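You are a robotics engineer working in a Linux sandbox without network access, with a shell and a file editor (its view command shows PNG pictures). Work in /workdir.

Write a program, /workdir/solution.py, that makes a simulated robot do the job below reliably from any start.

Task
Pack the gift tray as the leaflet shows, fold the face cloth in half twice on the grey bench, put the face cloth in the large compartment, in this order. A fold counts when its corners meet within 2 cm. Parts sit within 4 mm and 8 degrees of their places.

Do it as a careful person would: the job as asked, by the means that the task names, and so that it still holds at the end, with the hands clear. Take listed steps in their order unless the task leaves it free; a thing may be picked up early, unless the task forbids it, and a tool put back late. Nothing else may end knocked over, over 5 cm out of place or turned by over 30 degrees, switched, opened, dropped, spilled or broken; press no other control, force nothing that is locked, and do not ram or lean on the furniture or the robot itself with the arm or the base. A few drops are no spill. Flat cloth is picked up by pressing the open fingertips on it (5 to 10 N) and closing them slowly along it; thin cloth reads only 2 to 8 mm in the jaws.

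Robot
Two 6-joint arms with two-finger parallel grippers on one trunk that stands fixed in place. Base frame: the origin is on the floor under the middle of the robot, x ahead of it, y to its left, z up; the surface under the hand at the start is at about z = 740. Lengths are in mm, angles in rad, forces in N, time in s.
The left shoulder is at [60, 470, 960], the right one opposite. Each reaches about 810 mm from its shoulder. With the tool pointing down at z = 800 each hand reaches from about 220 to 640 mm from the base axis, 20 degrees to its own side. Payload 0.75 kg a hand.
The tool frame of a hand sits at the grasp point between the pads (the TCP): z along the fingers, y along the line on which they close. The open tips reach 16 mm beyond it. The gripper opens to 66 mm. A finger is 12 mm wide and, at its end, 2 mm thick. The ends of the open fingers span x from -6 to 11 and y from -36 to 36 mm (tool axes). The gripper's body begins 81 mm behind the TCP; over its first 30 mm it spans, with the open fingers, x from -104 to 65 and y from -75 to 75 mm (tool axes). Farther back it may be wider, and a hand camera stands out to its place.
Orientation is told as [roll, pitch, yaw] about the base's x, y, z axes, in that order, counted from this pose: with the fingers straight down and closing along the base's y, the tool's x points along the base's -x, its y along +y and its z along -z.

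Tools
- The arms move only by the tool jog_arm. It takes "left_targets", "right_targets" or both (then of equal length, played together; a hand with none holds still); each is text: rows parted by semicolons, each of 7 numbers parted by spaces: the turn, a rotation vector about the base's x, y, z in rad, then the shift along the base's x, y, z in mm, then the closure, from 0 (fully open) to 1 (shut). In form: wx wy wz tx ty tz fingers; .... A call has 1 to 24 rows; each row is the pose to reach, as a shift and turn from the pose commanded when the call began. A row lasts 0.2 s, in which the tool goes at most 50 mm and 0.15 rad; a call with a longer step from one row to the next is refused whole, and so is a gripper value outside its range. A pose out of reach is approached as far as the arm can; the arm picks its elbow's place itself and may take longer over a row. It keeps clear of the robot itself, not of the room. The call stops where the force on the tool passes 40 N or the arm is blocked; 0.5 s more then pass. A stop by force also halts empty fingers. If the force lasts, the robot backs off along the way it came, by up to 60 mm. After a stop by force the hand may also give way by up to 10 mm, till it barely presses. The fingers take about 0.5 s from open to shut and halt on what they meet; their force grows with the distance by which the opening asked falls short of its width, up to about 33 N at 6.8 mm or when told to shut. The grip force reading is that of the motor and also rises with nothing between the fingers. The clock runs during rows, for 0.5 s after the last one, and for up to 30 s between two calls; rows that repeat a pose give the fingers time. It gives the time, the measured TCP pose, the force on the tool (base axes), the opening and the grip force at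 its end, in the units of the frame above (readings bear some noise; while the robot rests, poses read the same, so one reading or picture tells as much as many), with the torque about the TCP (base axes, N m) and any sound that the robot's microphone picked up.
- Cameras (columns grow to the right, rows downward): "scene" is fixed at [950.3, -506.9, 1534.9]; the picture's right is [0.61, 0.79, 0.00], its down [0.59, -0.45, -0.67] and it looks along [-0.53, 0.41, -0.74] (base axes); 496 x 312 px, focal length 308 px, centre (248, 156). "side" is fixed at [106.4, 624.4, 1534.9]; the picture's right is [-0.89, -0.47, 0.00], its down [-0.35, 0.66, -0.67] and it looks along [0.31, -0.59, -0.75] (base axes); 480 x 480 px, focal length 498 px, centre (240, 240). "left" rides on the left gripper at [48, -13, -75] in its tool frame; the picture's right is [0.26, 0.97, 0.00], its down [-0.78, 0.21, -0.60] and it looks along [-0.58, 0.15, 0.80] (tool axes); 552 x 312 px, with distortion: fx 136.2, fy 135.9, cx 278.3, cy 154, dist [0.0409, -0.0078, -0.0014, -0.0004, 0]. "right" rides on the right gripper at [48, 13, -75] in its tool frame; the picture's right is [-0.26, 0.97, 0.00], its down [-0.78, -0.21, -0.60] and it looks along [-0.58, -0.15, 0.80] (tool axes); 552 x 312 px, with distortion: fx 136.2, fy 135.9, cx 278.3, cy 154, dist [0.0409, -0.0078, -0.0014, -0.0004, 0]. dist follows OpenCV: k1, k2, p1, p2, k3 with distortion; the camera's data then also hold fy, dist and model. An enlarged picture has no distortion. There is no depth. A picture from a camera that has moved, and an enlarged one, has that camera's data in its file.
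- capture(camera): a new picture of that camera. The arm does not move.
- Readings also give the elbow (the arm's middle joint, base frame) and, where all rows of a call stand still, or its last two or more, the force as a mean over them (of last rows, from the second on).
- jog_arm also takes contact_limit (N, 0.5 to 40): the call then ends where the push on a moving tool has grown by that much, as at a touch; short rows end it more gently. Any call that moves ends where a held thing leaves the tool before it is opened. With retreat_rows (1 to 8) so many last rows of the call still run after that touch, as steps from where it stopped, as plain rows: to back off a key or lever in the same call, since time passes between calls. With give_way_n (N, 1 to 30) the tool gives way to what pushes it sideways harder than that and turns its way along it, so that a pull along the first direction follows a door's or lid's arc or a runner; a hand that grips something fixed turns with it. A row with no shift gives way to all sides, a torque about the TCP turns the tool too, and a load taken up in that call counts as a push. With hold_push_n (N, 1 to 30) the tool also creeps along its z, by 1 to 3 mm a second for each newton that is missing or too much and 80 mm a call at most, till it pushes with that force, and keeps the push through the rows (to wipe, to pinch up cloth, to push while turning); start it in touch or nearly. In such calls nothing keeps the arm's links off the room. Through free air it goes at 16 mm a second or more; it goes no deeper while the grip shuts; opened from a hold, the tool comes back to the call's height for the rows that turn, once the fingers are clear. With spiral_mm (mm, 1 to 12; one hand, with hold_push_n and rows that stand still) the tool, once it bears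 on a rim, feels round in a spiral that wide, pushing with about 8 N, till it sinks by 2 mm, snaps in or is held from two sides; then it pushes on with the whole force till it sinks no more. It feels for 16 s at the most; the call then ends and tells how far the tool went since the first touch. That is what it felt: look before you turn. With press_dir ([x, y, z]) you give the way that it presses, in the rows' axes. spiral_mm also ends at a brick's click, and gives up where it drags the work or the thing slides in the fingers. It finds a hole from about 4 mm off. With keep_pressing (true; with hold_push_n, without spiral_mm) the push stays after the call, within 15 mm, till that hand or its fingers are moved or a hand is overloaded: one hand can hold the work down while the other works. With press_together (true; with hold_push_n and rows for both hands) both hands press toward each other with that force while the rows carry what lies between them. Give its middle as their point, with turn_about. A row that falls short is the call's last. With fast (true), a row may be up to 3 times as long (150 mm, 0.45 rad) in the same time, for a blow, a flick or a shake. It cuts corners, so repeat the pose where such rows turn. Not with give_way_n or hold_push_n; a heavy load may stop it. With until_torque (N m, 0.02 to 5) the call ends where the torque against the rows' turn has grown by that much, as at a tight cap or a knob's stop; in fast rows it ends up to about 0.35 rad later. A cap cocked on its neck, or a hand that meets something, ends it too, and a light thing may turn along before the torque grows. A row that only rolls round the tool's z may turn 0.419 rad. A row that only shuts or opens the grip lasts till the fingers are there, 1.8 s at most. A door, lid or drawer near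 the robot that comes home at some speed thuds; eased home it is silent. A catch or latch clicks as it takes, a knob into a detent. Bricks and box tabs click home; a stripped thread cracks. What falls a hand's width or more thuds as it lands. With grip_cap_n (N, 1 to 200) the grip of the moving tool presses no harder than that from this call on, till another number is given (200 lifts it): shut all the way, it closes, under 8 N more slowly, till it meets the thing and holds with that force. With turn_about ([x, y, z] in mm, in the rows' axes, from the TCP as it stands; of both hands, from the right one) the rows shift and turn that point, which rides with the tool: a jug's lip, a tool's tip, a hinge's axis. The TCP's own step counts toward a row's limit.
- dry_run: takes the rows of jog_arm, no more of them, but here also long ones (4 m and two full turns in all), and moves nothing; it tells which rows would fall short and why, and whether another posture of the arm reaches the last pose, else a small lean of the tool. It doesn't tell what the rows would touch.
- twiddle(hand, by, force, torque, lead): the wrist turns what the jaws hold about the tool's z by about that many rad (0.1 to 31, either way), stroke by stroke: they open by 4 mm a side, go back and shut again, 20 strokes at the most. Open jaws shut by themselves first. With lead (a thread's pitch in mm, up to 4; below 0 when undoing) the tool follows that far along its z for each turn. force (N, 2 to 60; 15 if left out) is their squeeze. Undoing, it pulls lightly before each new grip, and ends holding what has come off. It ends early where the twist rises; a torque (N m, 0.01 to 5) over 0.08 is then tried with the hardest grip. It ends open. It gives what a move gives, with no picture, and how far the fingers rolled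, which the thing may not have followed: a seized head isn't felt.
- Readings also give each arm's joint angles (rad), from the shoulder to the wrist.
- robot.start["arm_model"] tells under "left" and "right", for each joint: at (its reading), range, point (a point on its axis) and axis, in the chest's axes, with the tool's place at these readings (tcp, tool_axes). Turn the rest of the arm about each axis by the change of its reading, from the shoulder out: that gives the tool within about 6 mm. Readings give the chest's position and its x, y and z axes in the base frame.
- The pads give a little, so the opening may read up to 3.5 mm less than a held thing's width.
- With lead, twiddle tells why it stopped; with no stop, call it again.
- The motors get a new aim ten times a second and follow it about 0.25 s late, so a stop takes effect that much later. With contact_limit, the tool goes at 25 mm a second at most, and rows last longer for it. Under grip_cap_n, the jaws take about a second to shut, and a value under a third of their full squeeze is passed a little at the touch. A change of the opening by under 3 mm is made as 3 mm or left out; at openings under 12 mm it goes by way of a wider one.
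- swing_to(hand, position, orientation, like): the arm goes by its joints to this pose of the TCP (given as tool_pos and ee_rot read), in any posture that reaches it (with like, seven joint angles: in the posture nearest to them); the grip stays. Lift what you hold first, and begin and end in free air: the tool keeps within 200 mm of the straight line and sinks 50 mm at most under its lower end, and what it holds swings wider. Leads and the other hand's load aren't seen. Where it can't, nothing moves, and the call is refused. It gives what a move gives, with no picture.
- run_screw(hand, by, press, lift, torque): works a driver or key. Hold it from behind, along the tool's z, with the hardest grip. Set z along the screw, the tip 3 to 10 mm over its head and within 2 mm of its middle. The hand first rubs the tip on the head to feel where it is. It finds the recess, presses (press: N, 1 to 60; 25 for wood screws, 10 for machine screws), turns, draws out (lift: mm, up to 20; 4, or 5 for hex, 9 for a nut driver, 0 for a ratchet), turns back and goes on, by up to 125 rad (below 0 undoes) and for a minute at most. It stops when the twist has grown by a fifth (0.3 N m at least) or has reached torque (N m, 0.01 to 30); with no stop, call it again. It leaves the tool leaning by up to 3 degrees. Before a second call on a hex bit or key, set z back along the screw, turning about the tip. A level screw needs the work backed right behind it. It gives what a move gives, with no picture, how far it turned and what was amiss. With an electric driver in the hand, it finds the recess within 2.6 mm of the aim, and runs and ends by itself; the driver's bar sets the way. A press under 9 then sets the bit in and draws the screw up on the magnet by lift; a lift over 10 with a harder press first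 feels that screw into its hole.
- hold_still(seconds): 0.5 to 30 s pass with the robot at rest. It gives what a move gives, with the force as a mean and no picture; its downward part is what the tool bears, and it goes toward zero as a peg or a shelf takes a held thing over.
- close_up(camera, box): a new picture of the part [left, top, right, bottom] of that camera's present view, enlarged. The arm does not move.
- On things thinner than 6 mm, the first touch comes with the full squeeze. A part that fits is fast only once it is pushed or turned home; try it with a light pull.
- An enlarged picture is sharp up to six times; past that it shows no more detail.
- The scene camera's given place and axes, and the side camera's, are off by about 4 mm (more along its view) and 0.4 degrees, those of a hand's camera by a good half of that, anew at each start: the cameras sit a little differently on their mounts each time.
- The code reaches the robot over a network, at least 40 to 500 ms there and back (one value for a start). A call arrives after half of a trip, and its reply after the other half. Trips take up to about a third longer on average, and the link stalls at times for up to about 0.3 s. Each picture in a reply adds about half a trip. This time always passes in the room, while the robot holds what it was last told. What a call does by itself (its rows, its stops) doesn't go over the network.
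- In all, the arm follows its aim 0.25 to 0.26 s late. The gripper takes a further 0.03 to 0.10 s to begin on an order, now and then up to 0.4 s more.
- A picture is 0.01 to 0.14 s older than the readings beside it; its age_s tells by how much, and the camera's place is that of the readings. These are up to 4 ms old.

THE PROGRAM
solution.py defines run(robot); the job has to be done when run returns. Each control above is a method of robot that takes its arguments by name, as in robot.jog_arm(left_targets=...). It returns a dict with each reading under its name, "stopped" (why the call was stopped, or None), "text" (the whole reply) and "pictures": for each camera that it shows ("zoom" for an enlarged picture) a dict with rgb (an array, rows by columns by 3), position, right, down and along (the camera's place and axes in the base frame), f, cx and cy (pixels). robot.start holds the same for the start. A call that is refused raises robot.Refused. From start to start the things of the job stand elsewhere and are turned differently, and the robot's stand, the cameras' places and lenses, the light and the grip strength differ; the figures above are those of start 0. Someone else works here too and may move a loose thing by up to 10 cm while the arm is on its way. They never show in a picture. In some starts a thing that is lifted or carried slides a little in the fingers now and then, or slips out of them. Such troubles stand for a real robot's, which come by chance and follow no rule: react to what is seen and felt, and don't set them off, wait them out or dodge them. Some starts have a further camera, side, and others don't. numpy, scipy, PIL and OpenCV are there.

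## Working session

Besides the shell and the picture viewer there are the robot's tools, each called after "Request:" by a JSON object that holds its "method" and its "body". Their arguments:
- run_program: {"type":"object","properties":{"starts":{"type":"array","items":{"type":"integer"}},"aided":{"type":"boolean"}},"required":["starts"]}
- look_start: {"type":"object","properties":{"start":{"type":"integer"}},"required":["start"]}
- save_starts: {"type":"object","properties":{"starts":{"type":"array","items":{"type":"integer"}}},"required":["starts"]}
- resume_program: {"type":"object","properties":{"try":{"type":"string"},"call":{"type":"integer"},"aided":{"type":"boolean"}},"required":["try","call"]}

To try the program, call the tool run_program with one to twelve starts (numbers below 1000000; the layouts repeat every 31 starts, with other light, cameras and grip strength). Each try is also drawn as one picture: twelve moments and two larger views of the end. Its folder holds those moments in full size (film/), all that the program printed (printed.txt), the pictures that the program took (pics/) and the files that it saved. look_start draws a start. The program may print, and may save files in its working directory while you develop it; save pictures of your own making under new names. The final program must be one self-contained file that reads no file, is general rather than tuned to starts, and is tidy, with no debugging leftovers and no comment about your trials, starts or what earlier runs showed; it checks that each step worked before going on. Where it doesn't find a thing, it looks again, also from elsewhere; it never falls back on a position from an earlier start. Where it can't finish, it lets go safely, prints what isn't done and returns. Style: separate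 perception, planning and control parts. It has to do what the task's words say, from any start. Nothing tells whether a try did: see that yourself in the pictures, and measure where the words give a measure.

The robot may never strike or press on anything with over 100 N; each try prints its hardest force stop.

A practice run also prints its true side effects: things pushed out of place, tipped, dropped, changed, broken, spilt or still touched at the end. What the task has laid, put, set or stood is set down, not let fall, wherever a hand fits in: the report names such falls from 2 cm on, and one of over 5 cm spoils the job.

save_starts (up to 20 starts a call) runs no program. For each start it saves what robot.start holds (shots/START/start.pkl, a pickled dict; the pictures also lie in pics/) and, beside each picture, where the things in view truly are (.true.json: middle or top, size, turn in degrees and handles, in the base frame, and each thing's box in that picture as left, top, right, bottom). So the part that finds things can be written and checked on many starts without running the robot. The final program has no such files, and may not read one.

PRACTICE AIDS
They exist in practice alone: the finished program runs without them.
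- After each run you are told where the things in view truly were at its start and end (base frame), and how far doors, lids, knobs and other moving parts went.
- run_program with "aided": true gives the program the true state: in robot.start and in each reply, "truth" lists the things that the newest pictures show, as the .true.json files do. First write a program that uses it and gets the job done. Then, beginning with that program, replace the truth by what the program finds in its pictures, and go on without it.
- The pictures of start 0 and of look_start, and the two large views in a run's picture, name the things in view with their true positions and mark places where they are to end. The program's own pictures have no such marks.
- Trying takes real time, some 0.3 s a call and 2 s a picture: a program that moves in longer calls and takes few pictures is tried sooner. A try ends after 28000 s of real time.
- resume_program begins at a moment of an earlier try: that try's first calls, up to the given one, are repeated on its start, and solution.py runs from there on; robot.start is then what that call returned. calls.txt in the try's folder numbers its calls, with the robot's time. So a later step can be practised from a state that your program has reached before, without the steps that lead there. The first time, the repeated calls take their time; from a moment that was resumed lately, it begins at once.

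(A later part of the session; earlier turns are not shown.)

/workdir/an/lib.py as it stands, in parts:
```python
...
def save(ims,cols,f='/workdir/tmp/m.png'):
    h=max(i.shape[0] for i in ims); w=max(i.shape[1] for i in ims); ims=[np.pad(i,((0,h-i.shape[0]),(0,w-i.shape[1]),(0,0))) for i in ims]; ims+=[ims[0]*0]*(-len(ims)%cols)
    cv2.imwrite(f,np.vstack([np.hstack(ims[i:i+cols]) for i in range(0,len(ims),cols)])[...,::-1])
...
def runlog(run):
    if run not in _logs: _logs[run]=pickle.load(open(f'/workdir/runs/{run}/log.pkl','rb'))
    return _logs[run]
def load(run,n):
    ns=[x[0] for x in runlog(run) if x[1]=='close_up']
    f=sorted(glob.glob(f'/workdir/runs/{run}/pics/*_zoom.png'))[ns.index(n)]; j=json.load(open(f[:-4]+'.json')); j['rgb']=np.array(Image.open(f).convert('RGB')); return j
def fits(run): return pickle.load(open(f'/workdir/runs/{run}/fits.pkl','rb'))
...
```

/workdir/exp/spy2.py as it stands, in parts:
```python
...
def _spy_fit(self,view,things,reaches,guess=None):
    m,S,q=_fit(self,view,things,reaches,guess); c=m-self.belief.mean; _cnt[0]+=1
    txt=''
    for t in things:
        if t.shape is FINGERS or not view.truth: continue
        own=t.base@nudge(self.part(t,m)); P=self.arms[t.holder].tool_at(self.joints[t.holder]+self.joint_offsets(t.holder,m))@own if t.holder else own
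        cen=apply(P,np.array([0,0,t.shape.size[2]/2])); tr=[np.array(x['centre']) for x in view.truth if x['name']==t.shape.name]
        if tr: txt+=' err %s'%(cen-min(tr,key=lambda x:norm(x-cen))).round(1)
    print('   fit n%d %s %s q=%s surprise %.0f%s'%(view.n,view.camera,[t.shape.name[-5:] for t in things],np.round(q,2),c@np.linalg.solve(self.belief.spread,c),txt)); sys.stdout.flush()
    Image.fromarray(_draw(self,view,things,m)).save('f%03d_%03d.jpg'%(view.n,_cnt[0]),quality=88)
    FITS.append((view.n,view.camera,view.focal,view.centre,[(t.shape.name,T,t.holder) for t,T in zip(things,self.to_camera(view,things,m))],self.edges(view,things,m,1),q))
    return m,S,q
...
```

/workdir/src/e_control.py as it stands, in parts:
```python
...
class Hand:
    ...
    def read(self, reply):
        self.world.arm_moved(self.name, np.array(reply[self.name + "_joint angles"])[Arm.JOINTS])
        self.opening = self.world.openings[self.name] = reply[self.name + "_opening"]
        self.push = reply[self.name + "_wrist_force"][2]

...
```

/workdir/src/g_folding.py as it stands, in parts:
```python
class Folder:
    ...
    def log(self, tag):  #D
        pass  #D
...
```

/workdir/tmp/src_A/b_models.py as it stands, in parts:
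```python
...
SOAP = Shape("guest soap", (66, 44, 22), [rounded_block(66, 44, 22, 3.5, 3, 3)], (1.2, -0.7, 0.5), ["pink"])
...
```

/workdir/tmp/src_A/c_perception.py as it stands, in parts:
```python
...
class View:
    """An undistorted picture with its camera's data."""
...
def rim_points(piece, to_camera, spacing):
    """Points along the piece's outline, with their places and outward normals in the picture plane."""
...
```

```bash
cd /workdir; grep -v "^   fit" runs/029_start6/out.txt | cut -c1-150 | head -150
```

```text
  line [  7.42  -8.55 -91.74   0.07  -0.02  -0.02]
  line [-3.56 -4.81  5.16 -0.    0.01  0.  ]
  line [ 1.01  0.32 -0.27 -0.   -0.   -0.01]
  down left soap dish [ 0.73  1.13 -2.05 -0.   -0.01 -0.01]
  shut [ 0.94  1.43 -2.07  0.01 -0.01 -0.01] 57.2
relay [331.86  42.   740.  ] [-2.21  1.45 -3.56  0.   -0.01 -0.  ]
  line [-11.3   12.55 -75.52   0.04   0.01   0.03]
  line [ 2.42 -0.83  2.48  0.    0.01 -0.01]
  line [-1.2   0.65  2.55 -0.   -0.01 -0.  ]
  down right soap dish [-1.91 -0.52 -2.34  0.   -0.01 -0.  ]
  shut [-2.39 -1.42 -2.92  0.   -0.01 -0.01] 57.2
  line [ -6.01  -4.78 -37.84  -0.01   0.01  -0.03]
  line [ 0.48 -0.12 -1.63 -0.01 -0.    0.  ]
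  in [-0.5  -0.49 -2.5  -0.01 -0.01 -0.  ]
  end [-0.5  -0.49 -2.5  -0.01 -0.01 -0.  ]
seated [ 2.02 -0.42  2.29] [ 0.13 -1.65  0.4 ] 3.8041940196726465
  line [ 12.28  -8.62 -86.43  -0.03   0.02  -0.  ]
  line [-1.59 -3.49  0.64  0.01  0.    0.01]
  line [ 0.91 -0.96  2.76  0.01  0.    0.02]
  down left slatted rack [ 1.3  -0.03 -1.34  0.    0.    0.02]
  shut [ 0.58  0.45 -1.34  0.    0.    0.03] 47.1
relay [346.61  28.   740.  ] [ 0.4   1.16 -2.2   0.    0.    0.01]
  line [  3.49   0.95 -77.69  -0.     0.01   0.01]
  line [ 0.01 -1.05  2.73  0.    0.01 -0.01]
  down right slatted rack [ 1.34  2.43  0.35  0.01  0.02 -0.  ]
  shut [-0.55 -0.76  1.56 -0.    0.01 -0.02] 47.1
  line [ -2.37  -4.19 -26.44  -0.    -0.01  -0.03]
  line [-0.58  0.92 -0.01 -0.01 -0.01  0.02]
  line [ 0.84  1.03  0.79 -0.    0.    0.02]
  line [-1.01  0.2   1.67 -0.   -0.01  0.01]
  in [-1.89  0.01 -2.35  0.   -0.01  0.01]
  end [-1.89  0.01 -2.35  0.   -0.01  0.01]
seated [ 1.54 -0.52  5.42] [-0.48 -2.5   0.14] 7.547511066004338
  line [ -0.04   2.51 -94.31  -0.     0.    -0.01]
  line [-1.06  1.25  2.15 -0.   -0.01  0.01]
  down right slatted rack [-1.18  1.27 -1.91  0.   -0.01  0.01]
  shut [-1.36  1.17 -1.57  0.   -0.01  0.  ] 46.8
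  line [ -1.43   0.65 -12.81   0.     0.     0.  ]
  line [ 0.38 -0.14  0.21 -0.   -0.    0.01]
  in [-0.34 -0.45 -0.57 -0.01 -0.01  0.01]
  end [-0.34 -0.45 -0.57 -0.01 -0.01  0.01]
seated [ 2.52 -0.99  3.84] [ 0.17 -2.39 -0.01] 5.747616782089326
  line [ 20.17 -13.92 -78.72  -0.19   0.01   0.01]
  line [-5.81 -0.9   0.96  0.   -0.   -0.  ]
  line [ 0.22 -1.44  1.81  0.    0.02 -0.  ]
  down left guest soap [ 0.7  -1.54 -0.85 -0.    0.02 -0.  ]
  shut [ 0.7  -1.54 -0.85 -0.    0.02 -0.  ] 43.0
  hold not seen
  hold not seen
relay [336.1   0.  740. ] [ 1.07  0.42 -0.06 -0.    0.   -0.  ]
  line [  3.94   3.71 -72.06  -0.01   0.02   0.03]
  line [ 1.13  1.53  0.22 -0.    0.01 -0.  ]
  down right guest soap [ 0.77  0.84 -0.76 -0.    0.   -0.01]
  shut [ 1.18  1.57  1.43 -0.01  0.   -0.01] 43.1
  line [ -1.8   -4.62 -16.84  -0.01  -0.01  -0.12]
  line [-0.24 -2.01 -7.52 -0.    0.01 -0.  ]
  line [-1.36  2.39 -4.4  -0.    0.   -0.  ]
  line [-0.03 -0.02 -5.34 -0.    0.01 -0.  ]
  line [ 0.11 -1.41 -3.54  0.   -0.01  0.02]
STOP 192 stopped in row 2 (right hand): the force on the tool passed its limit at 40 N (the readings are from after the stop); the commanded pose is n
  in [-0.67 -1.05 -8.72 -0.   -0.01  0.01]
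  line [ 2.15  1.03 -9.96  0.    0.01  0.01]
  line [ 0.05  1.44 -4.26  0.   -0.    0.  ]
  line [ 0.06  0.95 -4.62 -0.   -0.   -0.  ]
STOP 203 stopped in row 1 (right hand): the force on the tool passed its limit at 44 N (the readings are from after the stop); the commanded pose is n
  in [-1.72 -0.47 -9.14 -0.   -0.01 -0.01]
  line [  4.62   0.99 -14.02  -0.     0.01  -0.09]
  line [ 0.38 -0.73 -8.74 -0.   -0.01 -0.  ]
STOP 211 stopped in row 1 (right hand): the force on the tool passed its limit at 40 N (the readings are from after the stop); the commanded pose is n
  line [ 0.37  1.05 -7.44  0.01 -0.01  0.01]
  line [-0.26  1.62 -6.88  0.    0.    0.01]
  line [ 0.49 -2.92 -7.82 -0.   -0.01 -0.  ]
STOP 221 stopped in row 3 (right hand): the force on the tool passed its limit at 44 N (the readings are from after the stop); the commanded pose is n
  hold not seen
  line [ 0.08  2.72 -6.83  0.01 -0.    0.01]
  line [ 0.37 -1.78 -5.91 -0.   -0.01 -0.  ]
  line [-1.08  1.16 -5.36  0.    0.   -0.01]
STOP 235 stopped in row 3 (right hand): the force on the tool passed its limit at 53 N (the readings are from after the stop); the commanded pose is n
  hold not seen
  line [ 1.29  2.82 -9.74 -0.   -0.   -0.  ]
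  line [-1.31 -1.18 -4.09 -0.    0.   -0.01]
  line [-1.31 -0.52 -5.05 -0.01  0.01 -0.01]
STOP 250 stopped in row 1 (right hand): the force on the tool passed its limit at 43 N (the readings are from after the stop); the commanded pose is n
  line [-0.46  1.56 -4.63 -0.    0.   -0.  ]
  line [-0.    0.79 -4.7  -0.01  0.01 -0.01]
  in [-4.51 -1.4  -8.48 -0.   -0.01 -0.03]
  line [ 2.69 -1.01 -7.79 -0.    0.    0.  ]
  line [ 0.87 -0.05 -6.75 -0.   -0.01 -0.01]
STOP 261 stopped in row 3 (right hand): the force on the tool passed its limit at 43 N (the readings are from after the stop); the commanded pose is n
  line [-0.02  1.77 -2.4   0.01 -0.01 -0.01]
  line [ 0.11  1.16 -0.17  0.   -0.   -0.02]
  line [-0.29 -0.11 -0.14  0.01 -0.   -0.03]
  in [-1.18 -1.12 -3.65  0.   -0.01 -0.03]
  line [ 5.54  1.24 -3.16  0.01  0.02 -0.01]
  line [ 1.02 -1.38 -4.04  0.01 -0.01 -0.01]
  line [-0.31  0.48 -5.64 -0.01 -0.02  0.03]
  line [ 0.32 -0.05  0.41 -0.01  0.   -0.04]
  in [-0.2   0.39 -4.28 -0.    0.   -0.03]
  line [ 0.53 -3.32 -5.99 -0.01  0.01 -0.02]
  line [ 0.64  0.13  0.21 -0.   -0.01 -0.01]
  in [-1.11 -0.1  -3.58 -0.   -0.02 -0.01]
  spiral [-0.51  7.19 -0.79  0.06 -0.   -0.02]
  end [-3.56  1.7  -1.27  0.01 -0.01  0.01]
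seated [5.65 1.76 0.99] [ 0.47  1.03 -0.09] 1.7401645576174283
  line [ -0.79   0.41 -87.98   0.01   0.     0.01]
  line [ 0.75  0.72  0.29  0.    0.01 -0.01]
  down right guest soap [-1.76 -0.22 -1.3   0.01  0.01 -0.01]
  shut [-2.1  -0.81 -0.58  0.    0.01 -0.01] 43.0
  line [-1.41 -0.6  -8.74 -0.01 -0.02 -0.01]
  line [1.72 0.24 3.12 0.   0.   0.  ]
  line [ 0.5  -0.72  3.62 -0.01 -0.    0.01]
  line [0.81 0.34 2.84 0.   0.01 0.01]
  in [ 0.15  0.09 -1.32  0.    0.    0.01]
  end [ 0.15  0.09 -1.32  0.    0.    0.01]
seated [ 2.1  -0.42  0.9 ] [ 0.48  0.51 -0.07] 1.360440602935723
  line [  6.15 -12.23 -77.9    0.01   0.01   0.01]
  line [ 1.33 -1.69  1.72 -0.   -0.   -0.01]
  line [-0.34  0.59  2.85  0.   -0.01 -0.01]
  down left tea light [-0.97  0.67 -1.3   0.   -0.01 -0.01]
  shut [-1.81  0.89 -1.3   0.   -0.01 -0.01] 36.4
relay [347.66   0.   740.  ] [-0.96 -1.35 -0.76 -0.   -0.01 -0.01]
  line [  2.3   -4.56 -77.83  -0.01   0.01   0.01]
  line [-0.21  1.12  7.9   0.    0.   -0.  ]
  line [-0.29 -1.02  0.58  0.   -0.01  0.  ]
  down right tea light [-1.01  0.62  1.03  0.   -0.02  0.  ]
  shut [-0.24  1.93  1.01  0.   -0.02  0.01] 36.5
  line [ -3.24  -1.15 -37.47   0.     0.01  -0.02]
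  line [ 0.37  0.35  0.71 -0.    0.   -0.  ]
  in [ 0.01  0.52 -0.73 -0.    0.01  0.  ]
  end [ 0.01  0.52 -0.73 -0.    0.01  0.  ]
seated [ 0.03 -0.49 -0.2 ] [-0.07 -0.49 -0.05] -0.04033204831679357
  line [  7.32 -13.22 -81.55  -0.     0.01   0.02]
  line [ 2.2  -0.7   1.66 -0.   -0.   -0.  ]
  line [ 0.24  0.62  1.64  0.   -0.01 -0.  ]
  down left tea light [-0.89  0.82 -1.55  0.   -0.01 -0.  ]
  shut [-0.71  1.13 -0.2   0.   -0.01 -0.  ] 36.4
relay [349.13   0.   740.  ] [-1.09 -1.07  0.4   0.   -0.   -0.  ]
  line [  3.8   -2.17 -78.22   0.     0.01   0.01]
  line [-0.07  0.17  5.42  0.    0.01 -0.01]
  line [-0.67 -0.34  0.06 -0.   -0.01  0.  ]
  down right tea light [-1.14 -1.15 -2.39  0.   -0.01  0.  ]
  shut [-0.92 -0.78 -2.4   0.   -0.01  0.  ] 36.4
  line [ -0.46  -7.61 -33.3    0.     0.02  -0.03]
  line [ 0.26  0.58 -0.63  0.   -0.    0.  ]
  in [-1.4  -0.26 -3.28  0.   -0.01 -0.  ]
  line [ 2.5   0.21 -7.19  0.    0.01  0.01]
  line [ 0.11 -0.65 -1.37 -0.    0.   -0.01]
  in [-2.66 -1.56 -4.44 -0.   -0.01 -0.01]
  line [ 3.45  2.62 -7.47 -0.    0.02  0.  ]
  line [ 0.62 -0.91 -1.18 -0.   -0.    0.  ]
```

```bash
cd /workdir; ls runs/029_start2/pics | grep png | tr '\n' ' ' | cut -c1-600; echo; head -20 runs/029_start2/calls.txt | cut -c1-140; cat an/lib.py | head -40; ls runs/018_start1/pics | wc -l;  ls runs/010_start4/pics | wc -l; ls runs/009_start7/pics | wc -l
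```

```text
000_left.png 000_right.png 000_scene.png 000_side.png 001_zoom.png 002_zoom.png 005_zoom.png 008_zoom.png 011_zoom.png 013_zoom.png 017_zoom.png 020_zoom.png 022_zoom.png 023_zoom.png 026_zoom.png 028_zoom.png 032_zoom.png 034_zoom.png 040_zoom.png 044_zoom.png 050_zoom.png 054_zoom.png 059_zoom.png 066_zoom.png 069_zoom.png 073_zoom.png 077_zoom.png 080_zoom.png 084_zoom.png 087_zoom.png 092_zoom.png 096_zoom.png 100_zoom.png 107_zoom.png 110_zoom.png 111_zoom.png 113_zoom.png 118_zoom.png 124_zoom.png 126_zoom.png 132_zoom.png 136_zoom.png 139_zoom.png 141_zoom.png 146_zoom.png 152_zoom.png 

1 0.2 s close_up
2 0.6 s close_up
3 2.6 s jog_arm
4 4.9 s jog_arm
5 5.1 s close_up
6 8.0 s jog_arm
7 8.2 s close_up
8 11.5 s jog_arm
9 11.8 s close_up
10 16.2 s jog_arm
11 16.5 s close_up
12 20.9 s jog_arm
13 21.9 s jog_arm
14 22.1 s close_up
15 26.0 s jog_arm
16 26.2 s close_up
17 30.2 s jog_arm
18 30.4 s close_up
19 30.8 s close_up
20 33.6 s jog_arm
import glob,pickle,sys,json
exec(''.join(open('/workdir/src/'+f).read() for f in('a_geometry.py','b_models.py','c_perception.py','c_perception2.py')))
sys.path.insert(0,'/workdir/an')
from truth import things as truth_of
from scipy.optimize import least_squares
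np.set_printoptions(precision=2,suppress=True,linewidth=200)
def undist(p,k=1.0):
    if p.get('dist') is None: return p
    K=np.array([[p['f'],0,p['cx']-.5],[0,p['fy'],p['cy']-.5],[0,0,1]]); K2=K.copy(); K2[1,1]=K2[0,0]; K2[:2]*=k
    m=cv2.initUndistortRectifyMap(K,np.array(p['dist']),None,K2,(int(552*k),int(312*k)),cv2.CV_32FC1)
    return {**p,'rgb':cv2.remap(p['rgb'],*m,cv2.INTER_CUBIC),'f':K2[0,0],'cx':K2[0,2]+.5,'cy':K2[1,2]+.5,'dist':None}
def draw(w,view,ths,mean=None,k=2,reach=.5):
    im=cv2.resize((255*(view.rgb/255).clip(0,1)**.7).astype(np.uint8),None,fx=k,fy=k,interpolation=cv2.INTER_CUBIC)
    for P,u,n,o,*_ in w.edges(view,ths,w.belief.mean if mean is None else mean,reach):
        for a,b in zip(u,o): cv2.circle(im,(int((a[0]*k+k/2-.5)*8),int((a[1]*k+k/2-.5)*8)),9,(0,255,0) if abs(b)<1 else (255,255,0) if abs(b)<1.5 else (255,0,0),-1,cv2.LINE_AA,3)
    return im
def save(ims,cols,f='/workdir/tmp/m.png'):
    h=max(i.shape[0] for i in ims); w=max(i.shape[1] for i in ims); ims=[np.pad(i,((0,h-i.shape[0]),(0,w-i.shape[1]),(0,0))) for i in ims]; ims+=[ims[0]*0]*(-len(ims)%cols)
    cv2.imwrite(f,np.vstack([np.hstack(ims[i:i+cols]) for i in range(0,len(ims),cols)])[...,::-1])
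from PIL import Image
_logs={}
def runlog(run):
    if run not in _logs: _logs[run]=pickle.load(open(f'/workdir/runs/{run}/log.pkl','rb'))
    return _logs[run]
def load(run,n):
    ns=[x[0] for x in runlog(run) if x[1]=='close_up']
    f=sorted(glob.glob(f'/workdir/runs/{run}/pics/*_zoom.png'))[ns.index(n)]; j=json.load(open(f[:-4]+'.json')); j['rgb']=np.array(Image.open(f).convert('RGB')); return j
def fits(run): return pickle.load(open(f'/workdir/runs/{run}/fits.pkl','rb'))
def vload(f):
    rgb,cam,focal,centre,truth=pickle.load(open(f,'rb'))
    v=View.__new__(View); pic=dict(rgb=rgb,f=focal,cx=centre[0]+.5,cy=centre[1]+.5,position=cam[:3,3],right=cam[:3,0],down=cam[:3,1],along=cam[:3,2])
    g=cv2.GaussianBlur; v.__init__('x',pic); v.rgb=rgb.astype(np.float32); v.log=np.log(v.rgb+12); v.cam=cam
    c=[x for x in truth or [] if x['name']=='face cloth']; v.C=np.array(c[0]['own_corners']) if c else None; return v
208
192
22
```

```bash
cd /workdir; cat > an/soap1.py <<'E'
exec(open('/workdir/an/lib.py').read())
runs=['010_start15','010_start4','018_start1','018_start11','018_start14','018_start23','029_start1','029_start2','029_start23','029_start6']
S=[]
for r in runs:
    seen=set()
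    for n,cam,f,c,ths,edges,q in fits(r)[::-1]:
        for k,(name,T,holder) in enumerate(ths):
            if name=='guest soap' and n not in seen:
                seen.add(n); S.append(dict(run=r,n=n,cam=cam,T=T,holder=holder,q=q[k],pic=load(r,n),open=[x for x in runlog(r) if x[0]<=n and cam+'_opening' in x[3]][-1][3][cam+'_opening']))
S.sort(key=lambda s:(s['run'],s['n']))
pickle.dump(S,open('/workdir/tmp/soap.pkl','wb')); print(len(S))
for r in runs: print(r,[(s['n'],s['cam'][0]+('H' if s['holder'] else ''),round(float(s['q']),2)) for s in S if s['run']==r])
E
python3 an/soap1.py
```

```text
226
010_start15 [(108, 'l', 0.96), (111, 'l', 0.8), (115, 'lH', 0.61), (117, 'lH', 0.31), (121, 'l', 0.91), (124, 'r', 0.94), (127, 'r', 0.95), (130, 'r', 0.92), (135, 'rH', 0.8), (137, 'rH', 0.88), (141, 'rH', 0.64), (144, 'rH', 0.77), (148, 'r', 0.97)]
010_start4 [(115, 'l', 0.99), (119, 'l', 0.73), (123, 'l', 0.75), (128, 'lH', 0.54), (130, 'lH', 0.52), (134, 'l', 0.88), (137, 'r', 0.95), (140, 'r', 0.89), (144, 'rH', 0.77), (146, 'rH', 0.87), (150, 'rH', 0.88), (154, 'rH', 0.81), (158, 'r', 0.91)]
018_start1 [(99, 'l', 0.73), (103, 'l', 0.92), (105, 'l', 0.96), (110, 'lH', 0.73), (112, 'lH', 0.36), (117, 'l', 0.92), (120, 'r', 0.97), (122, 'r', 0.85), (127, 'rH', 0.84), (129, 'rH', 0.82), (133, 'rH', 0.94), (136, 'rH', 0.93), (142, 'r', 0.95)]
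018_start11 [(165, 'l', 0.96), (169, 'l', 0.83), (172, 'l', 0.9), (178, 'lH', 0.77), (180, 'lH', 0.74), (186, 'l', 0.92), (189, 'r', 0.96), (193, 'r', 0.76), (199, 'rH', 0.9), (201, 'rH', 0.93), (204, 'rH', 0.93), (210, 'r', 0.96)]
018_start14 [(165, 'l', 0.92), (169, 'l', 0.95), (176, 'lH', 0.57), (180, 'lH', 0.51), (185, 'l', 0.94), (188, 'r', 0.92), (192, 'r', 0.86), (194, 'r', 0.84), (201, 'rH', 0.56), (203, 'rH', 0.67), (207, 'rH', 0.75), (213, 'r', 0.91)]
018_start23 []
029_start1 [(111, 'l', 0.79), (115, 'l', 0.92), (118, 'l', 0.93), (123, 'lH', 0.65), (125, 'lH', 0.15), (130, 'l', 0.85), (133, 'r', 0.98), (137, 'r', 0.86), (143, 'rH', 0.94), (145, 'rH', 0.91), (149, 'rH', 0.93), (152, 'rH', 0.94), (157, 'r', 0.99), (254, 'r', 0.74), (258, 'r', 0.97)]
029_start2 [(153, 'l', 0.69), (157, 'l', 0.64), (160, 'l', 0.64), (163, 'l', 0.64), (169, 'lH', 0.62), (172, 'lH', 0.27), (177, 'l', 0.85), (180, 'r', 0.96), (184, 'r', 0.89), (190, 'rH', 0.88), (192, 'rH', 0.8), (196, 'rH', 0.55), (199, 'rH', 0.53), (203, 'rH', 0.74), (207, 'rH', 0.61), (211, 'rH', 0.67), (213, 'rH', 0.9), (217, 'rH', 0.74), (220, 'rH', 0.71), (223, 'rH', 0.71), (225, 'rH', 0.74), (229, 'rH', 0.76), (233, 'rH', 0.79), (235, 'rH', 0.82), (238, 'rH', 0.75), (242, 'rH', 0.81), (245, 'rH', 0.79), (252, 'r', 0.84), (254, 'r', 0.73), (256, 'r', 0.53), (261, 'rH', 0.63), (263, 'rH', 0.73), (267, 'rH', 0.68), (270, 'rH', 0.71), (274, 'rH', 0.66), (278, 'rH', 0.72), (282, 'rH', 0.81), (286, 'rH', 0.59), (288, 'rH', 0.68), (292, 'rH', 0.62), (296, 'rH', 0.63), (298, 'rH', 0.93), (302, 'rH', 0.84), (305, 'rH', 0.83), (308, 'rH', 0.81), (311, 'rH', 0.84), (315, 'rH', 0.75), (319, 'rH', 0.82), (323, 'rH', 0.85), (326, 'rH', 0.9), (332, 'r', 0.6), (334, 'r', 0.85), (338, 'r', 0.59), (344, 'rH', 0.58), (346, 'rH',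 0.74), (350, 'rH', 0.66), (354, 'rH', 0.54), (357, 'rH', 0.71), (361, 'rH', 0.7), (363, 'rH', 0.88), (367, 'rH', 0.8), (370, 'rH', 0.81), (374, 'rH', 0.67), (377, 'rH', 0.79), (380, 'rH', 0.94), (384, 'rH', 0.87), (386, 'rH', 0.91), (390, 'rH', 0.85), (396, 'r', 0.96)]
029_start23 [(120, 'l', 0.87), (124, 'l', 0.62), (130, 'lH', 0.7), (132, 'lH', 0.48), (137, 'l', 0.87), (140, 'r', 0.94), (144, 'r', 0.82), (150, 'rH', 0.61), (152, 'rH', 0.7), (156, 'rH', 0.71), (159, 'rH', 0.7), (162, 'rH', 0.64), (167, 'r', 0.96), (169, 'r', 0.93), (171, 'r', 0.79), (176, 'rH', 0.56), (178, 'rH', 0.59), (182, 'rH', 0.69), (186, 'rH', 0.7), (190, 'rH', 0.64), (194, 'r', 0.98), (290, 'r', 0.69), (294, 'r', 0.99), (295, 'r', 0.97)]
029_start6 [(141, 'l', 0.86), (145, 'l', 0.52), (148, 'l', 0.53), (154, 'lH', 0.42), (157, 'lH', 0.39), (162, 'l', 0.9), (165, 'r', 0.92), (168, 'r', 0.66), (174, 'rH', 0.52), (176, 'rH', 0.64), (180, 'rH', 0.54), (184, 'rH', 0.57), (187, 'rH', 0.56), (191, 'rH', 0.52), (194, 'rH', 0.61), (198, 'rH', 0.61), (201, 'rH', 0.61), (205, 'rH', 0.6), (209, 'rH', 0.65), (212, 'rH', 0.57), (216, 'rH', 0.58), (220, 'rH', 0.61), (224, 'rH', 0.41), (226, 'rH', 0.62), (230, 'rH', 0.59), (234, 'rH', 0.6), (238, 'rH', 0.45), (240, 'rH', 0.67), (244, 'rH', 0.72), (247, 'rH', 0.72), (251, 'rH', 0.68), (254, 'rH', 0.68), (258, 'rH', 0.62), (260, 'rH', 0.66), (264, 'rH', 0.5), (266, 'rH', 0.91), (269, 'rH', 0.93), (271, 'rH', 0.95), (275, 'rH', 0.93), (278, 'rH', 0.89), (280, 'rH', 0.86), (284, 'rH', 0.93), (288, 'rH', 0.94), (292, 'rH', 0.94), (299, 'r', 0.97), (301, 'r', 0.89), (304, 'r', 0.89), (309, 'rH', 0.54), (311, 'rH', 0.68), (315, 'rH', 0.58), (318, 'rH', 0.66), (322, 'rH', 0.63), (326, 'r', 0.87), (445, 'r', 0.96), (582, 'r', 0.97)]
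```

```bash
cd /workdir; cat > an/soap2.py <<'E'
exec(open('/workdir/an/lib.py').read())
S=pickle.load(open('/workdir/tmp/soap.pkl','rb'))
pick=[('010_start15',117),('010_start15',141),('018_start1',112),('018_start14',201),('029_start1',125),('029_start1',254),('029_start23',124),('029_start23',176),('029_start23',190),('029_start6',145),('029_start6',157),('029_start6',174),('029_start6',184),('029_start6',322),('029_start2',256),('029_start2',332)]
ims=[]
for r,n in pick:
    s=[s for s in S if s['run']==r and s['n']==n][0]; v=View(s['cam'],s['pic'])
    im=(255*(v.rgb/255).clip(0,1)**.8).astype(np.uint8).copy()
    P,fl,_=rim_points(SOAP.pieces[0],s['T'],4); u=v.centre+v.focal*fl
    for a in u: cv2.circle(im,(int(a[0]*8),int(a[1]*8)),5,(0,255,0),-1,cv2.LINE_AA,3)
    c=int(np.clip(u[:,0].mean(),180,372)); im=np.ascontiguousarray(im[:,c-180:c+180]); cv2.putText(im,'%s %d'%(r,n),(3,12),0,.45,(255,255,0)); ims.append(im)
save(ims,4)
E
python3 an/soap2.py
```

```text
(no output)
```

View /workdir/tmp/m.png

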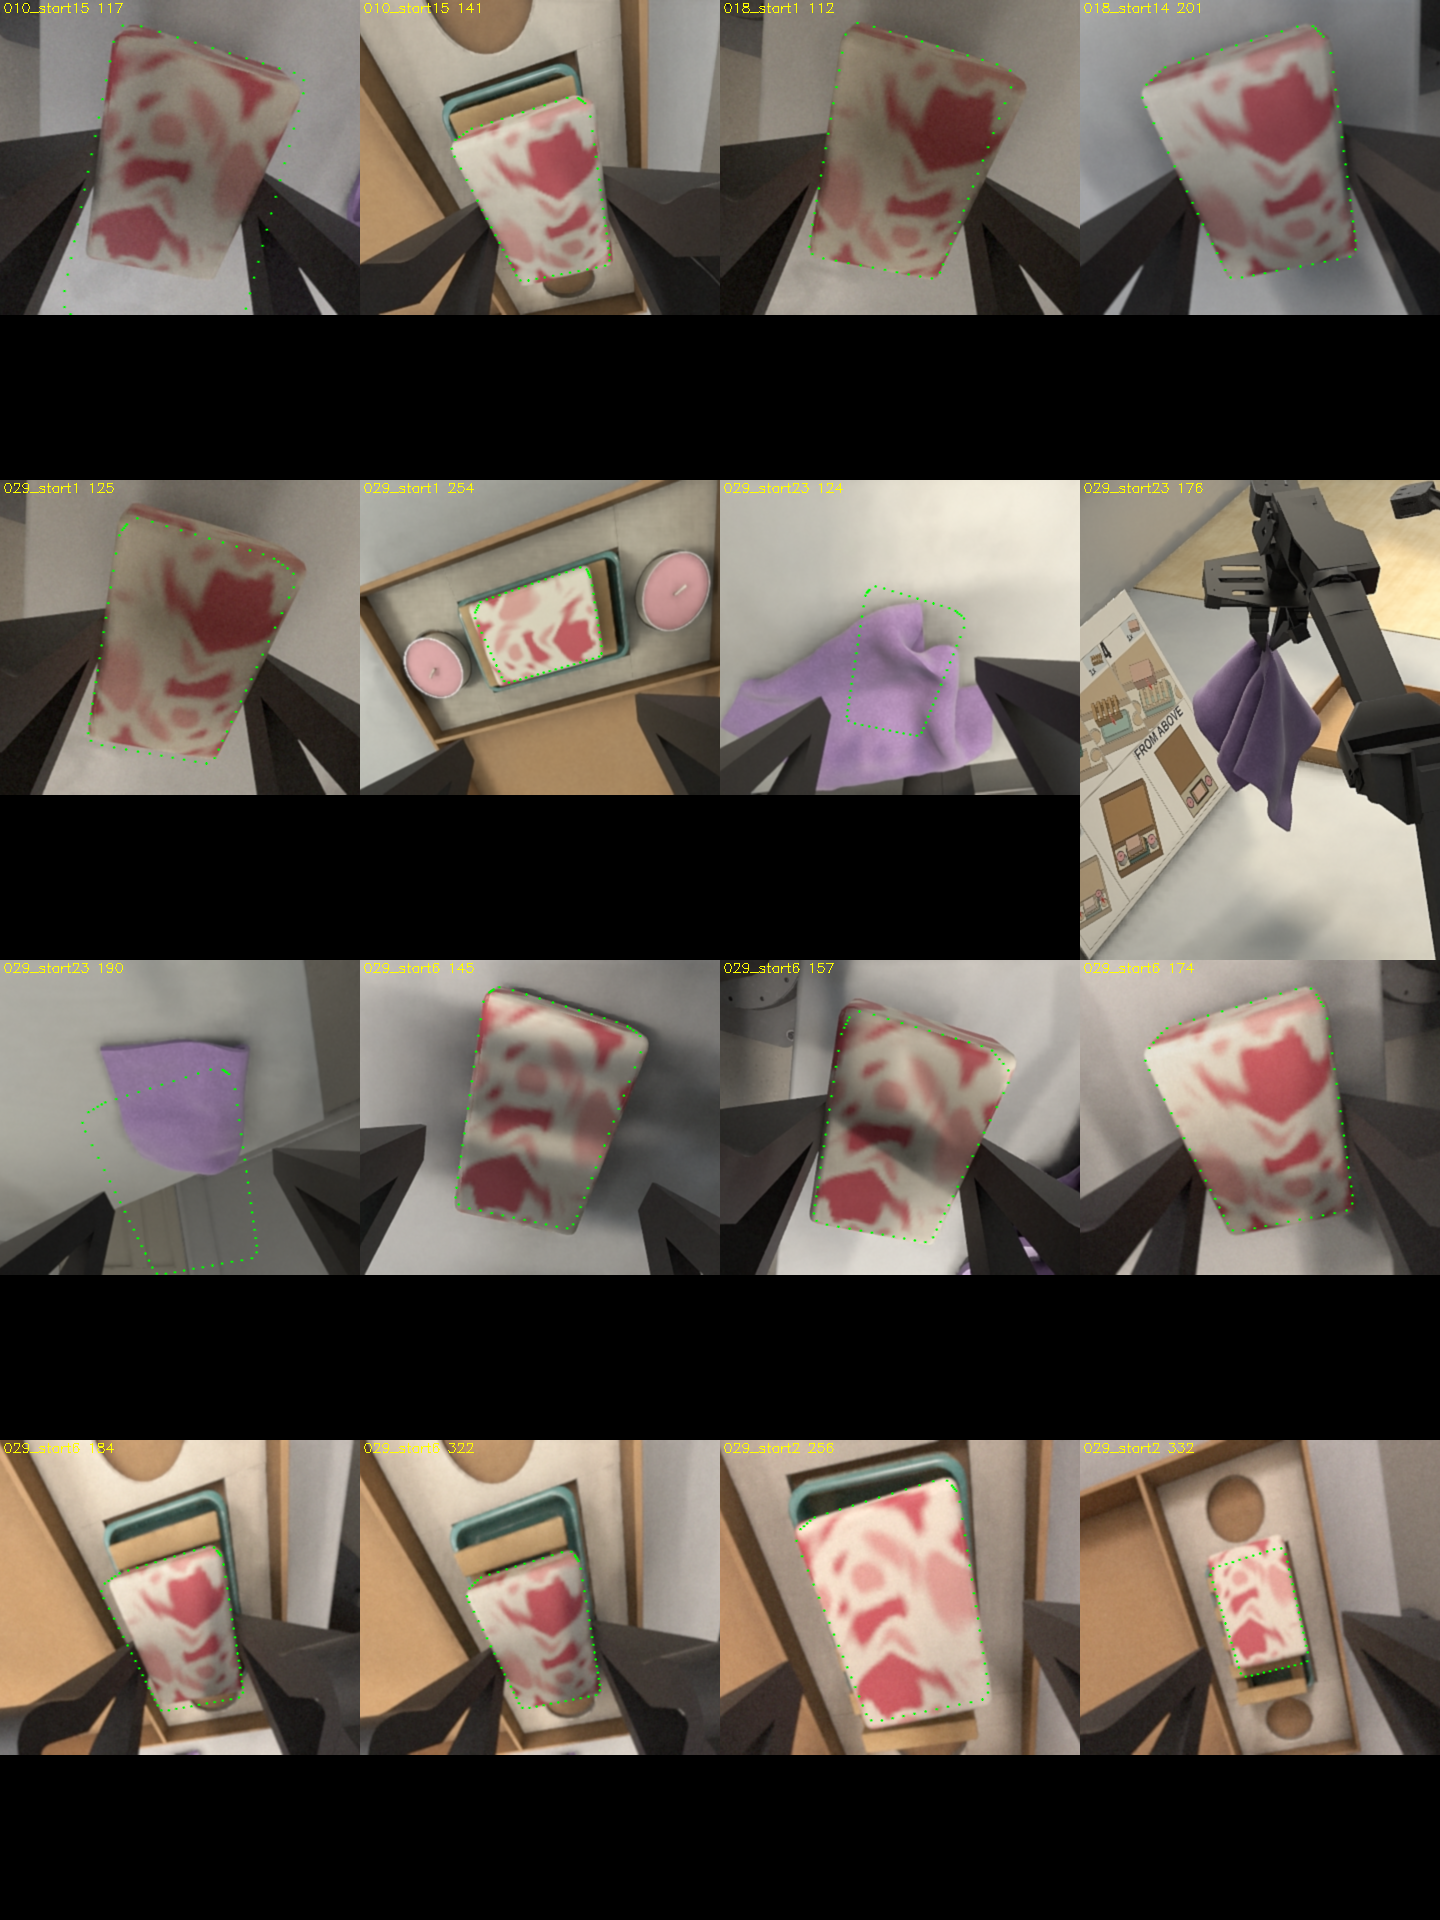

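```bash
cd /workdir; for r in 018_start1 018_start11 018_start14 029_start1 029_start2 029_start23 029_start6; do echo == $r; grep -B1 "^seated" runs/$r/out.txt | grep -v "^--" | paste - - | sed 's/surprise//; s/   fit //' | cut -c1-200; done
```

```text
== 018_start1
n49 right [' dish', ' tray'] q=[0.97 0.99]  2 err [1.8 1.5 1.3] err [1.1 1.4 0. ]	seated [-1.45  0.93  1.27] [-0.96  1.69  0.65]
n94 right [' rack', ' tray'] q=[0.96 1.  ]  5 err [ 7.3 -1.   0.8] err [ 6.7 -4.4 -0.1]	seated [-0.84 -1.3   1.42] [-0.36  0.18  0.1 ]
n142 right [' soap', ' tray'] q=[0.95 0.99]  3 err [ 6.1 -1.4  1.1] err [ 5.2 -4.  -0.1]	seated [-0.04 -0.67  2.35] [0.18 0.66 0.79]
n189 right ['light', ' tray'] q=[0.95 0.98]  8 err [ 5.8 -1.4  4.5] err [ 6.2 -1.9 -0.2]	seated [-1.8  -1.72  4.96] [0.92 2.43 0.28]
== 018_start11
n86 right [' dish', ' tray'] q=[0.91 1.  ]  1 err [ 4.7 -7.6  0.3] err [ 3.9 -5.   0.1]	seated [-1.53 -0.02  0.05] [-0.09  1.04  0.57]
n160 right [' rack', ' tray'] q=[0.98 0.99]  1 err [ 5.8 -4.6  1.2] err [ 5.2 -2.9  0.1]	seated [0.35 0.23 1.67] [-0.05  0.65 -0.49]
n210 right [' soap', ' tray'] q=[0.96 1.  ]  1 err [ 5.7 -3.8  1. ] err [ 5. -2.  0.]	seated [-0.28  0.07  1.99] [0.07 0.26 0.  ]
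n255 right ['light', ' tray'] q=[0.89 0.83]  1 err [ 6.4 -4.1  1. ] err [ 4.5 -2.6 -0. ]	seated [ 0.06 -1.37  1.22] [-0.   -1.06  0.06]
n308 right ['light', ' tray'] q=[0.93 0.98]  2 err [ 3.7 -2.6  0.4] err [ 4.  -2.4 -0.1]	seated [ 0.59 -0.2   0.6 ] [ 1.24 -2.25  0.18]
== 018_start14
n79 right [' dish', ' tray'] q=[0.91 1.  ]  0 err [3.1 2.1 0.8] err [2.9 2.8 0.2]	seated [-0.92 -1.42  0.49] [-0.44  0.16  0.38]
n160 right [' rack', ' tray'] q=[0.99 0.98]  15 err [6.4 4.2 2.7] err [6.3 4.6 0.2]	seated [1.41 0.29 2.91] [-0.71  0.98 -0.16]
n213 right [' soap', ' tray'] q=[0.91 0.99]  1 err [5.  4.6 0.7] err [5.  4.4 0.2]	seated [0.16 1.   1.31] [-0.32  0.31 -0.35]
n272 right ['light', ' tray'] q=[0.87 0.82]  1 err [6.1 5.  1.6] err [4.7 4.8 0.2]	seated [-0.48  1.03  1.36] [-0.16 -0.38 -0.19]
n321 right ['light', ' tray'] q=[0.9  0.96]  2 err [3.  4.4 2.1] err [4.4 4.6 0.1]	seated [1.43 0.38 1.9 ] [-0.05 -1.13  0.19]
== 029_start1
n41 right [' dish', ' tray'] q=[0.96 0.99]  2 err [2.4 1.7 2. ] err [ 1.7  1.6 -0. ]	seated [-1.34  0.98  2.06] [-0.98  0.99  0.22] 3.3539920722142647
n106 right [' rack', ' tray'] q=[0.98 0.99]  2 err [4.8 1.4 1. ] err [ 4.8 -1.5 -0.1]	seated [-1.6   2.28  1.72] [ 0.18  0.15 -0.32] 1.9150053970977186
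n157 right [' soap', ' tray'] q=[0.99 1.  ]  3 err [5.5 0.4 1.1] err [ 4.9 -1.9 -0.1]	seated [-0.4   2.88  2.39] [ 0.59  0.06 -0.09] 2.6492111107990635
n205 right ['light', ' tray'] q=[0.94 0.98]  4 err [ 5.2 -0.8  2.2] err [ 5.  -0.8 -0.1]	seated [-1.76 -1.03  2.53] [1.2  2.01 0.54] 3.303579096061099
n251 right ['light', ' tray'] q=[0.94 0.98]  1 err [4.9 1.6 0.3] err [ 4.1 -0.2 -0.1]	seated [0.06 0.41 0.55] [ 0.18 -1.02  0.25] 0.893566264759618
n254 right [' soap', ' tray'] q=[0.74 0.45]  7 err [-0.3  0.8 -7.6] err [ 6.7  0.8 -0.1]	seated [-0.6  12.93 -6.03] [13.42 -0.7  -0.2 ] -0.5726206087246064
n261 right ['light', ' tray'] q=[1.   0.99]  7 err [5.9 1.3 4. ] err [ 5.2  0.3 -0.1]	seated [ 0.24 -0.91  4.43] [-0.76  2.61 -0.11] 5.3199580620882925
n262 right ['light', ' tray'] q=[1.   0.86]  4 err [5.6 0.5 3.1] err [ 5.2  0.3 -0.2]	seated [-0.8   0.05  3.45] [-0.57 -1.49  0.08] 3.9753140548046413
== 029_start2
n89 right [' dish', ' tray'] q=[0.98 1.  ]  3 err [ 0.4 -2.3  2.9] err [ 0.2 -2.6 -0. ]	seated [-0.76  1.58  3.05] [-0.05 -0.18  0.04] 3.227788663686414
n148 right [' rack', ' tray'] q=[0.59 0.92]  5 err [ -0.1 -21.   -5.7] err [ 0.7 -2.4  0. ]	seated [0.26 0.86 3.91] [ 0.2  -1.38 -0.52] 5.05254280877137
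n252 right [' soap', ' tray'] q=[0.84 0.96]  25 err [ 0.1 -3.3 -2.3] err [-0.3 -4.   0. ]	seated [-11.89   2.13   2.96] [-1.41 -0.3   4.28] 3.629919271175212
n332 right [' soap', ' tray'] q=[0.6 0.9]  12 err [-3.4  2.  -2.5] err [-4.9 -6.6 -0. ]	seated [-6.48  3.1   2.87] [-0.69  0.13  0.38] 3.204597496958119
n396 right [' soap', ' tray'] q=[0.96 0.91]  11 err [-7.1 -7.4 -0.1] err [ -8.  -10.4  -0.1]	seated [-10.46  -0.11   1.24] [ 0.89  0.11 -1.3 ] 1.642607137246548
== 029_start23
n52 right [' dish', ' tray'] q=[0.94 1.  ]  0 err [-3.8  2.9  0.8] err [-4.9  2.6  0.1]	seated [0.19 0.78 0.65] [ 0.76 -0.1   0.29] 1.1109740811136695
n115 right [' rack', ' tray'] q=[0.96 1.  ]  2 err [-3.5 -0.6  1.6] err [-3.8 -2.3  0.1]	seated [1.99 2.19 1.95] [ 0.19 -0.89  0.27] 2.7073670087620036
n167 right [' soap', ' tray'] q=[0.96 1.  ]  1 err [-2.4 -1.4 -0.2] err [-4.  -2.7  0.1]	seated [1.32 3.04 0.6 ] [ 0.31  0.27 -0.28] 0.8684729161511013
n194 right [' soap', ' tray'] q=[0.98 1.  ]  1 err [-3.5 -1.5  0.9] err [-4.1 -3.   0.1]	seated [1.49 0.04 1.69] [ 0.43  0.04 -0.21] 1.8761266341673877
n245 right ['light', ' tray'] q=[0.9  0.92]  1 err [-3.2 -0.8  1.8] err [-3.1 -2.1  0.1]	seated [-0.02 -0.36  1.62] [-0.1   0.54  0.36] 1.7977642208896392
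n287 right ['light', ' tray'] q=[0.99 0.99]  1 err [-2.3 -0.6  1.4] err [-3.1 -1.8  0.1]	seated [ 1.19 -0.47  1.23] [ 0.48 -1.    0.07] 1.5957832244145536
n290 right [' soap', ' tray'] q=[0.69 0.9 ]  12 err [-4.2 -4.4  5.5] err [-3.1 -1.3  0.1]	seated [-3.01  0.38  6.42] [-1.36 -0.01  0.43] 6.941902746263354
n295 right [' soap', ' tray'] q=[0.97 0.91]  1 err [-2.  -0.7 -1.6] err [-3.2 -1.3  0.1]	seated [ 0.58 -1.66 -0.76] [-0.53  0.95 -0.96] -0.02617372025630349
n298 right ['light', ' tray'] q=[1.   0.99]  5 err [-3.9  0.3  3.2] err [-3.2 -1.   0.1]	seated [-0.54  0.1   3.15] [-0.57  2.74 -0.03] 4.076646883705669
n299 right ['light', ' tray'] q=[0.97 0.86]  1 err [-2.4  0.1  1.2] err [-3.2 -1.2  0. ]	seated [ 1.38 -0.52  1.14] [ 0.4  -1.59  0.14] 1.6758003668008992
== 029_start6
n64 right [' dish', ' tray'] q=[0.89 1.  ]  2 err [ 1.7 -2.2 -0.7] err [ 1.4 -3.6  0. ]	seated [ 2.02 -0.42  2.29] [ 0.13 -1.65  0.4 ] 3.8041940196726465
n118 right [' rack', ' tray'] q=[0.93 0.98]  16 err [ 2.9 -2.2  1. ] err [ 3.5 -3.6  0. ]	seated [ 1.54 -0.52  5.42] [-0.48 -2.5   0.14] 7.547511066004338
n136 right [' rack', ' tray'] q=[0.81 1.  ]  5 err [ 2.  -2.8 -0.6] err [ 2.  -4.3  0. ]	seated [ 2.52 -0.99  3.84] [ 0.17 -2.39 -0.01] 5.747616782089326
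n299 right [' soap', ' tray'] q=[0.97 0.97]  12 err [-3.  -4.8  0. ] err [-5.2 -7.4  0.1]	seated [5.65 1.76 0.99] [ 0.47  1.03 -0.09] 1.7401645576174283
n326 right [' soap', ' tray'] q=[0.87 0.96]  1 err [-3.1 -4.9 -0.1] err [-4.2 -7.4  0.1]	seated [ 2.1  -0.42  0.9 ] [ 0.48  0.51 -0.07] 1.360440602935723
n377 right ['light', ' tray'] q=[0.96 0.81]  0 err [-4.7 -2.3 -0.3] err [-3.4 -4.7  0.1]	seated [ 0.03 -0.49 -0.2 ] [-0.07 -0.49 -0.05] -0.04033204831679357
n442 right ['light', ' tray'] q=[0.83 0.97]  0 err [-1.1 -2.8  0.3] err [-3.  -5.   0.1]	seated [ 2.   -0.43  0.11] [ 0.49 -0.39  0.02] 0.31449981009751865
n445 right [' soap', ' tray'] q=[0.96 0.88]  1 err [-2.2 -3.7  0.2] err [-3.  -5.2  0.1]	seated [ 2.   -0.27  1.15] [-0.18 -0.36  0.17] 1.4191198739518232
n446 right ['light', ' tray'] q=[1.   0.99]  4 err [-4.  -3.5  2.3] err [-2.9 -4.8  0.1]	seated [-1.87  0.43  2.41] [-0.15  3.29  0.24] 3.4923985588032824
n447 right ['light', ' tray'] q=[1.   0.88]  1 err [-1.3 -3.3  1.1] err [-2.9 -5.1  0.1]	seated [1.78 0.03 0.98] [ 0.86 -1.77  0.28] 1.6249148066009416
n582 right [' soap', ' tray'] q=[0.97 0.89]  1 err [-2.1 -3.8  0.2] err [-2.8 -6.1  0.1]	seated [ 1.65 -0.14  1.23] [-0.17 -0.01  0.31] 1.299847808323395
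n583 right ['light', ' tray'] q=[0.98 0.95]  5 err [-4.8 -3.3  3. ] err [-2.7 -5.9  0. ]	seated [-1.5   0.33  3.1 ] [-0.47  3.11  0.23] 4.136746971182596
n584 right ['light', ' tray'] q=[1.   0.89]  2 err [-1.3 -3.3  1.3] err [-2.7 -6.1  0. ]	seated [1.89 0.13 1.21] [ 0.84 -2.11  0.4 ] 1.954492812298735
```

```bash
cd /workdir; cat > an/seat.py <<'E'
import sys,pickle,numpy as np
np.set_printoptions(precision=1,suppress=True,linewidth=200)
def last_truth(run):
    L=pickle.load(open(f'/workdir/runs/{run}/log.pkl','rb')); 
    for n,name,k,r in L[::-1]:
        t=r.get('truth') or []
        names=[x['name'] for x in t]
        if 'gift tray' in names and names.count('tea light')==2 and 'guest soap' in names and 'soap dish' in names: return n,t
for run in sys.argv[1:]:
    x=last_truth(run)
    if not x: print(run,'none'); continue
    n,t=x
    if run==sys.argv[1]: print([x for x in t if x['name'] in('gift tray','guest soap')])
    tr=[x for x in t if x['name']=='gift tray'][0]; print(run,n,tr['centre'],tr.get('turn_deg'))
    for x in t:
        if x['name'] in('soap dish','slatted rack','guest soap','tea light'): print('   ',x['name'],np.array(x['centre'])-[*tr['centre'][:2],740],x.get('turn_deg'))
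E
python3 an/seat.py 018_start1 018_start11 018_start14 029_start1 029_start2 029_start23 029_start6
```

```text
[{'name': 'guest soap', 'centre': [333.0, -453.0, 785.0], 'size': [66.0, 44.0, 22.0], 'yaw': 88.0, 'tilt': 3, 'foot_top_z': [772.0, 798.0]}, {'name': 'gift tray', 'centre': [423.0, -449.0, 754.0], 'size': [220.0, 290.0, 28.0], 'yaw': -90.0, 'tilt': 0, 'foot_top_z': [740.0, 768.0]}]
018_start1 300 [423.0, -449.0, 754.0] None
    soap dish [-93.   2.  16.] None
    slatted rack [-91.  -2.  22.] None
    guest soap [-90.  -4.  45.] None
    tea light [-92. -77.  40.] None
    tea light [-92. -80.  16.] None
018_start11 317 [478.0, -352.0, 754.0] None
    soap dish [-95.   0.  13.] None
    slatted rack [-94.   0.  19.] None
    guest soap [-94.  -1.  42.] None
    tea light [-93. -80.  16.] None
    tea light [-93.  79.  16.] None
018_start14 330 [467.0, -301.0, 754.0] None
    soap dish [-95.  -1.  13.] None
    slatted rack [-93.   0.  19.] None
    guest soap [-94.  -1.  42.] None
    tea light [-94. -81.  16.] None
    tea light [-93.  80.  16.] None
029_start1 284 [428.0, -451.0, 754.0] None
    soap dish [-95.  -1.  13.] None
    slatted rack [-97.  -3.  19.] None
    guest soap [-98.  -3.  42.] None
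    tea light [-94.  78.  16.] None
    tea light [-93. -80.  16.] None
029_start2 397 [438.0, -308.0, 754.0] None
    soap dish [-92.   2.  13.] None
    slatted rack [-91.   6.  19.] None
    guest soap [-95. -10.  42.] None
    tea light [ 42. 612.  12.] None
    tea light [ 79. 685.  12.] None
029_start23 2361 [423.0, -452.0, 754.0] None
    soap dish [-93.   2.  13.] None
    slatted rack [-94.   4.  19.] None
    guest soap [-94.   4.  42.] None
    tea light [-95. -78.  16.] None
    tea light [-91.  82.  16.] None
029_start6 585 [488.0, -348.0, 754.0] None
    soap dish [-92.   0.  13.] None
    slatted rack [-90.   3.  19.] None
    guest soap [-93.   4.  42.] None
    tea light [-94. -80.  16.] None
    tea light [-92.  81.  16.] None
```

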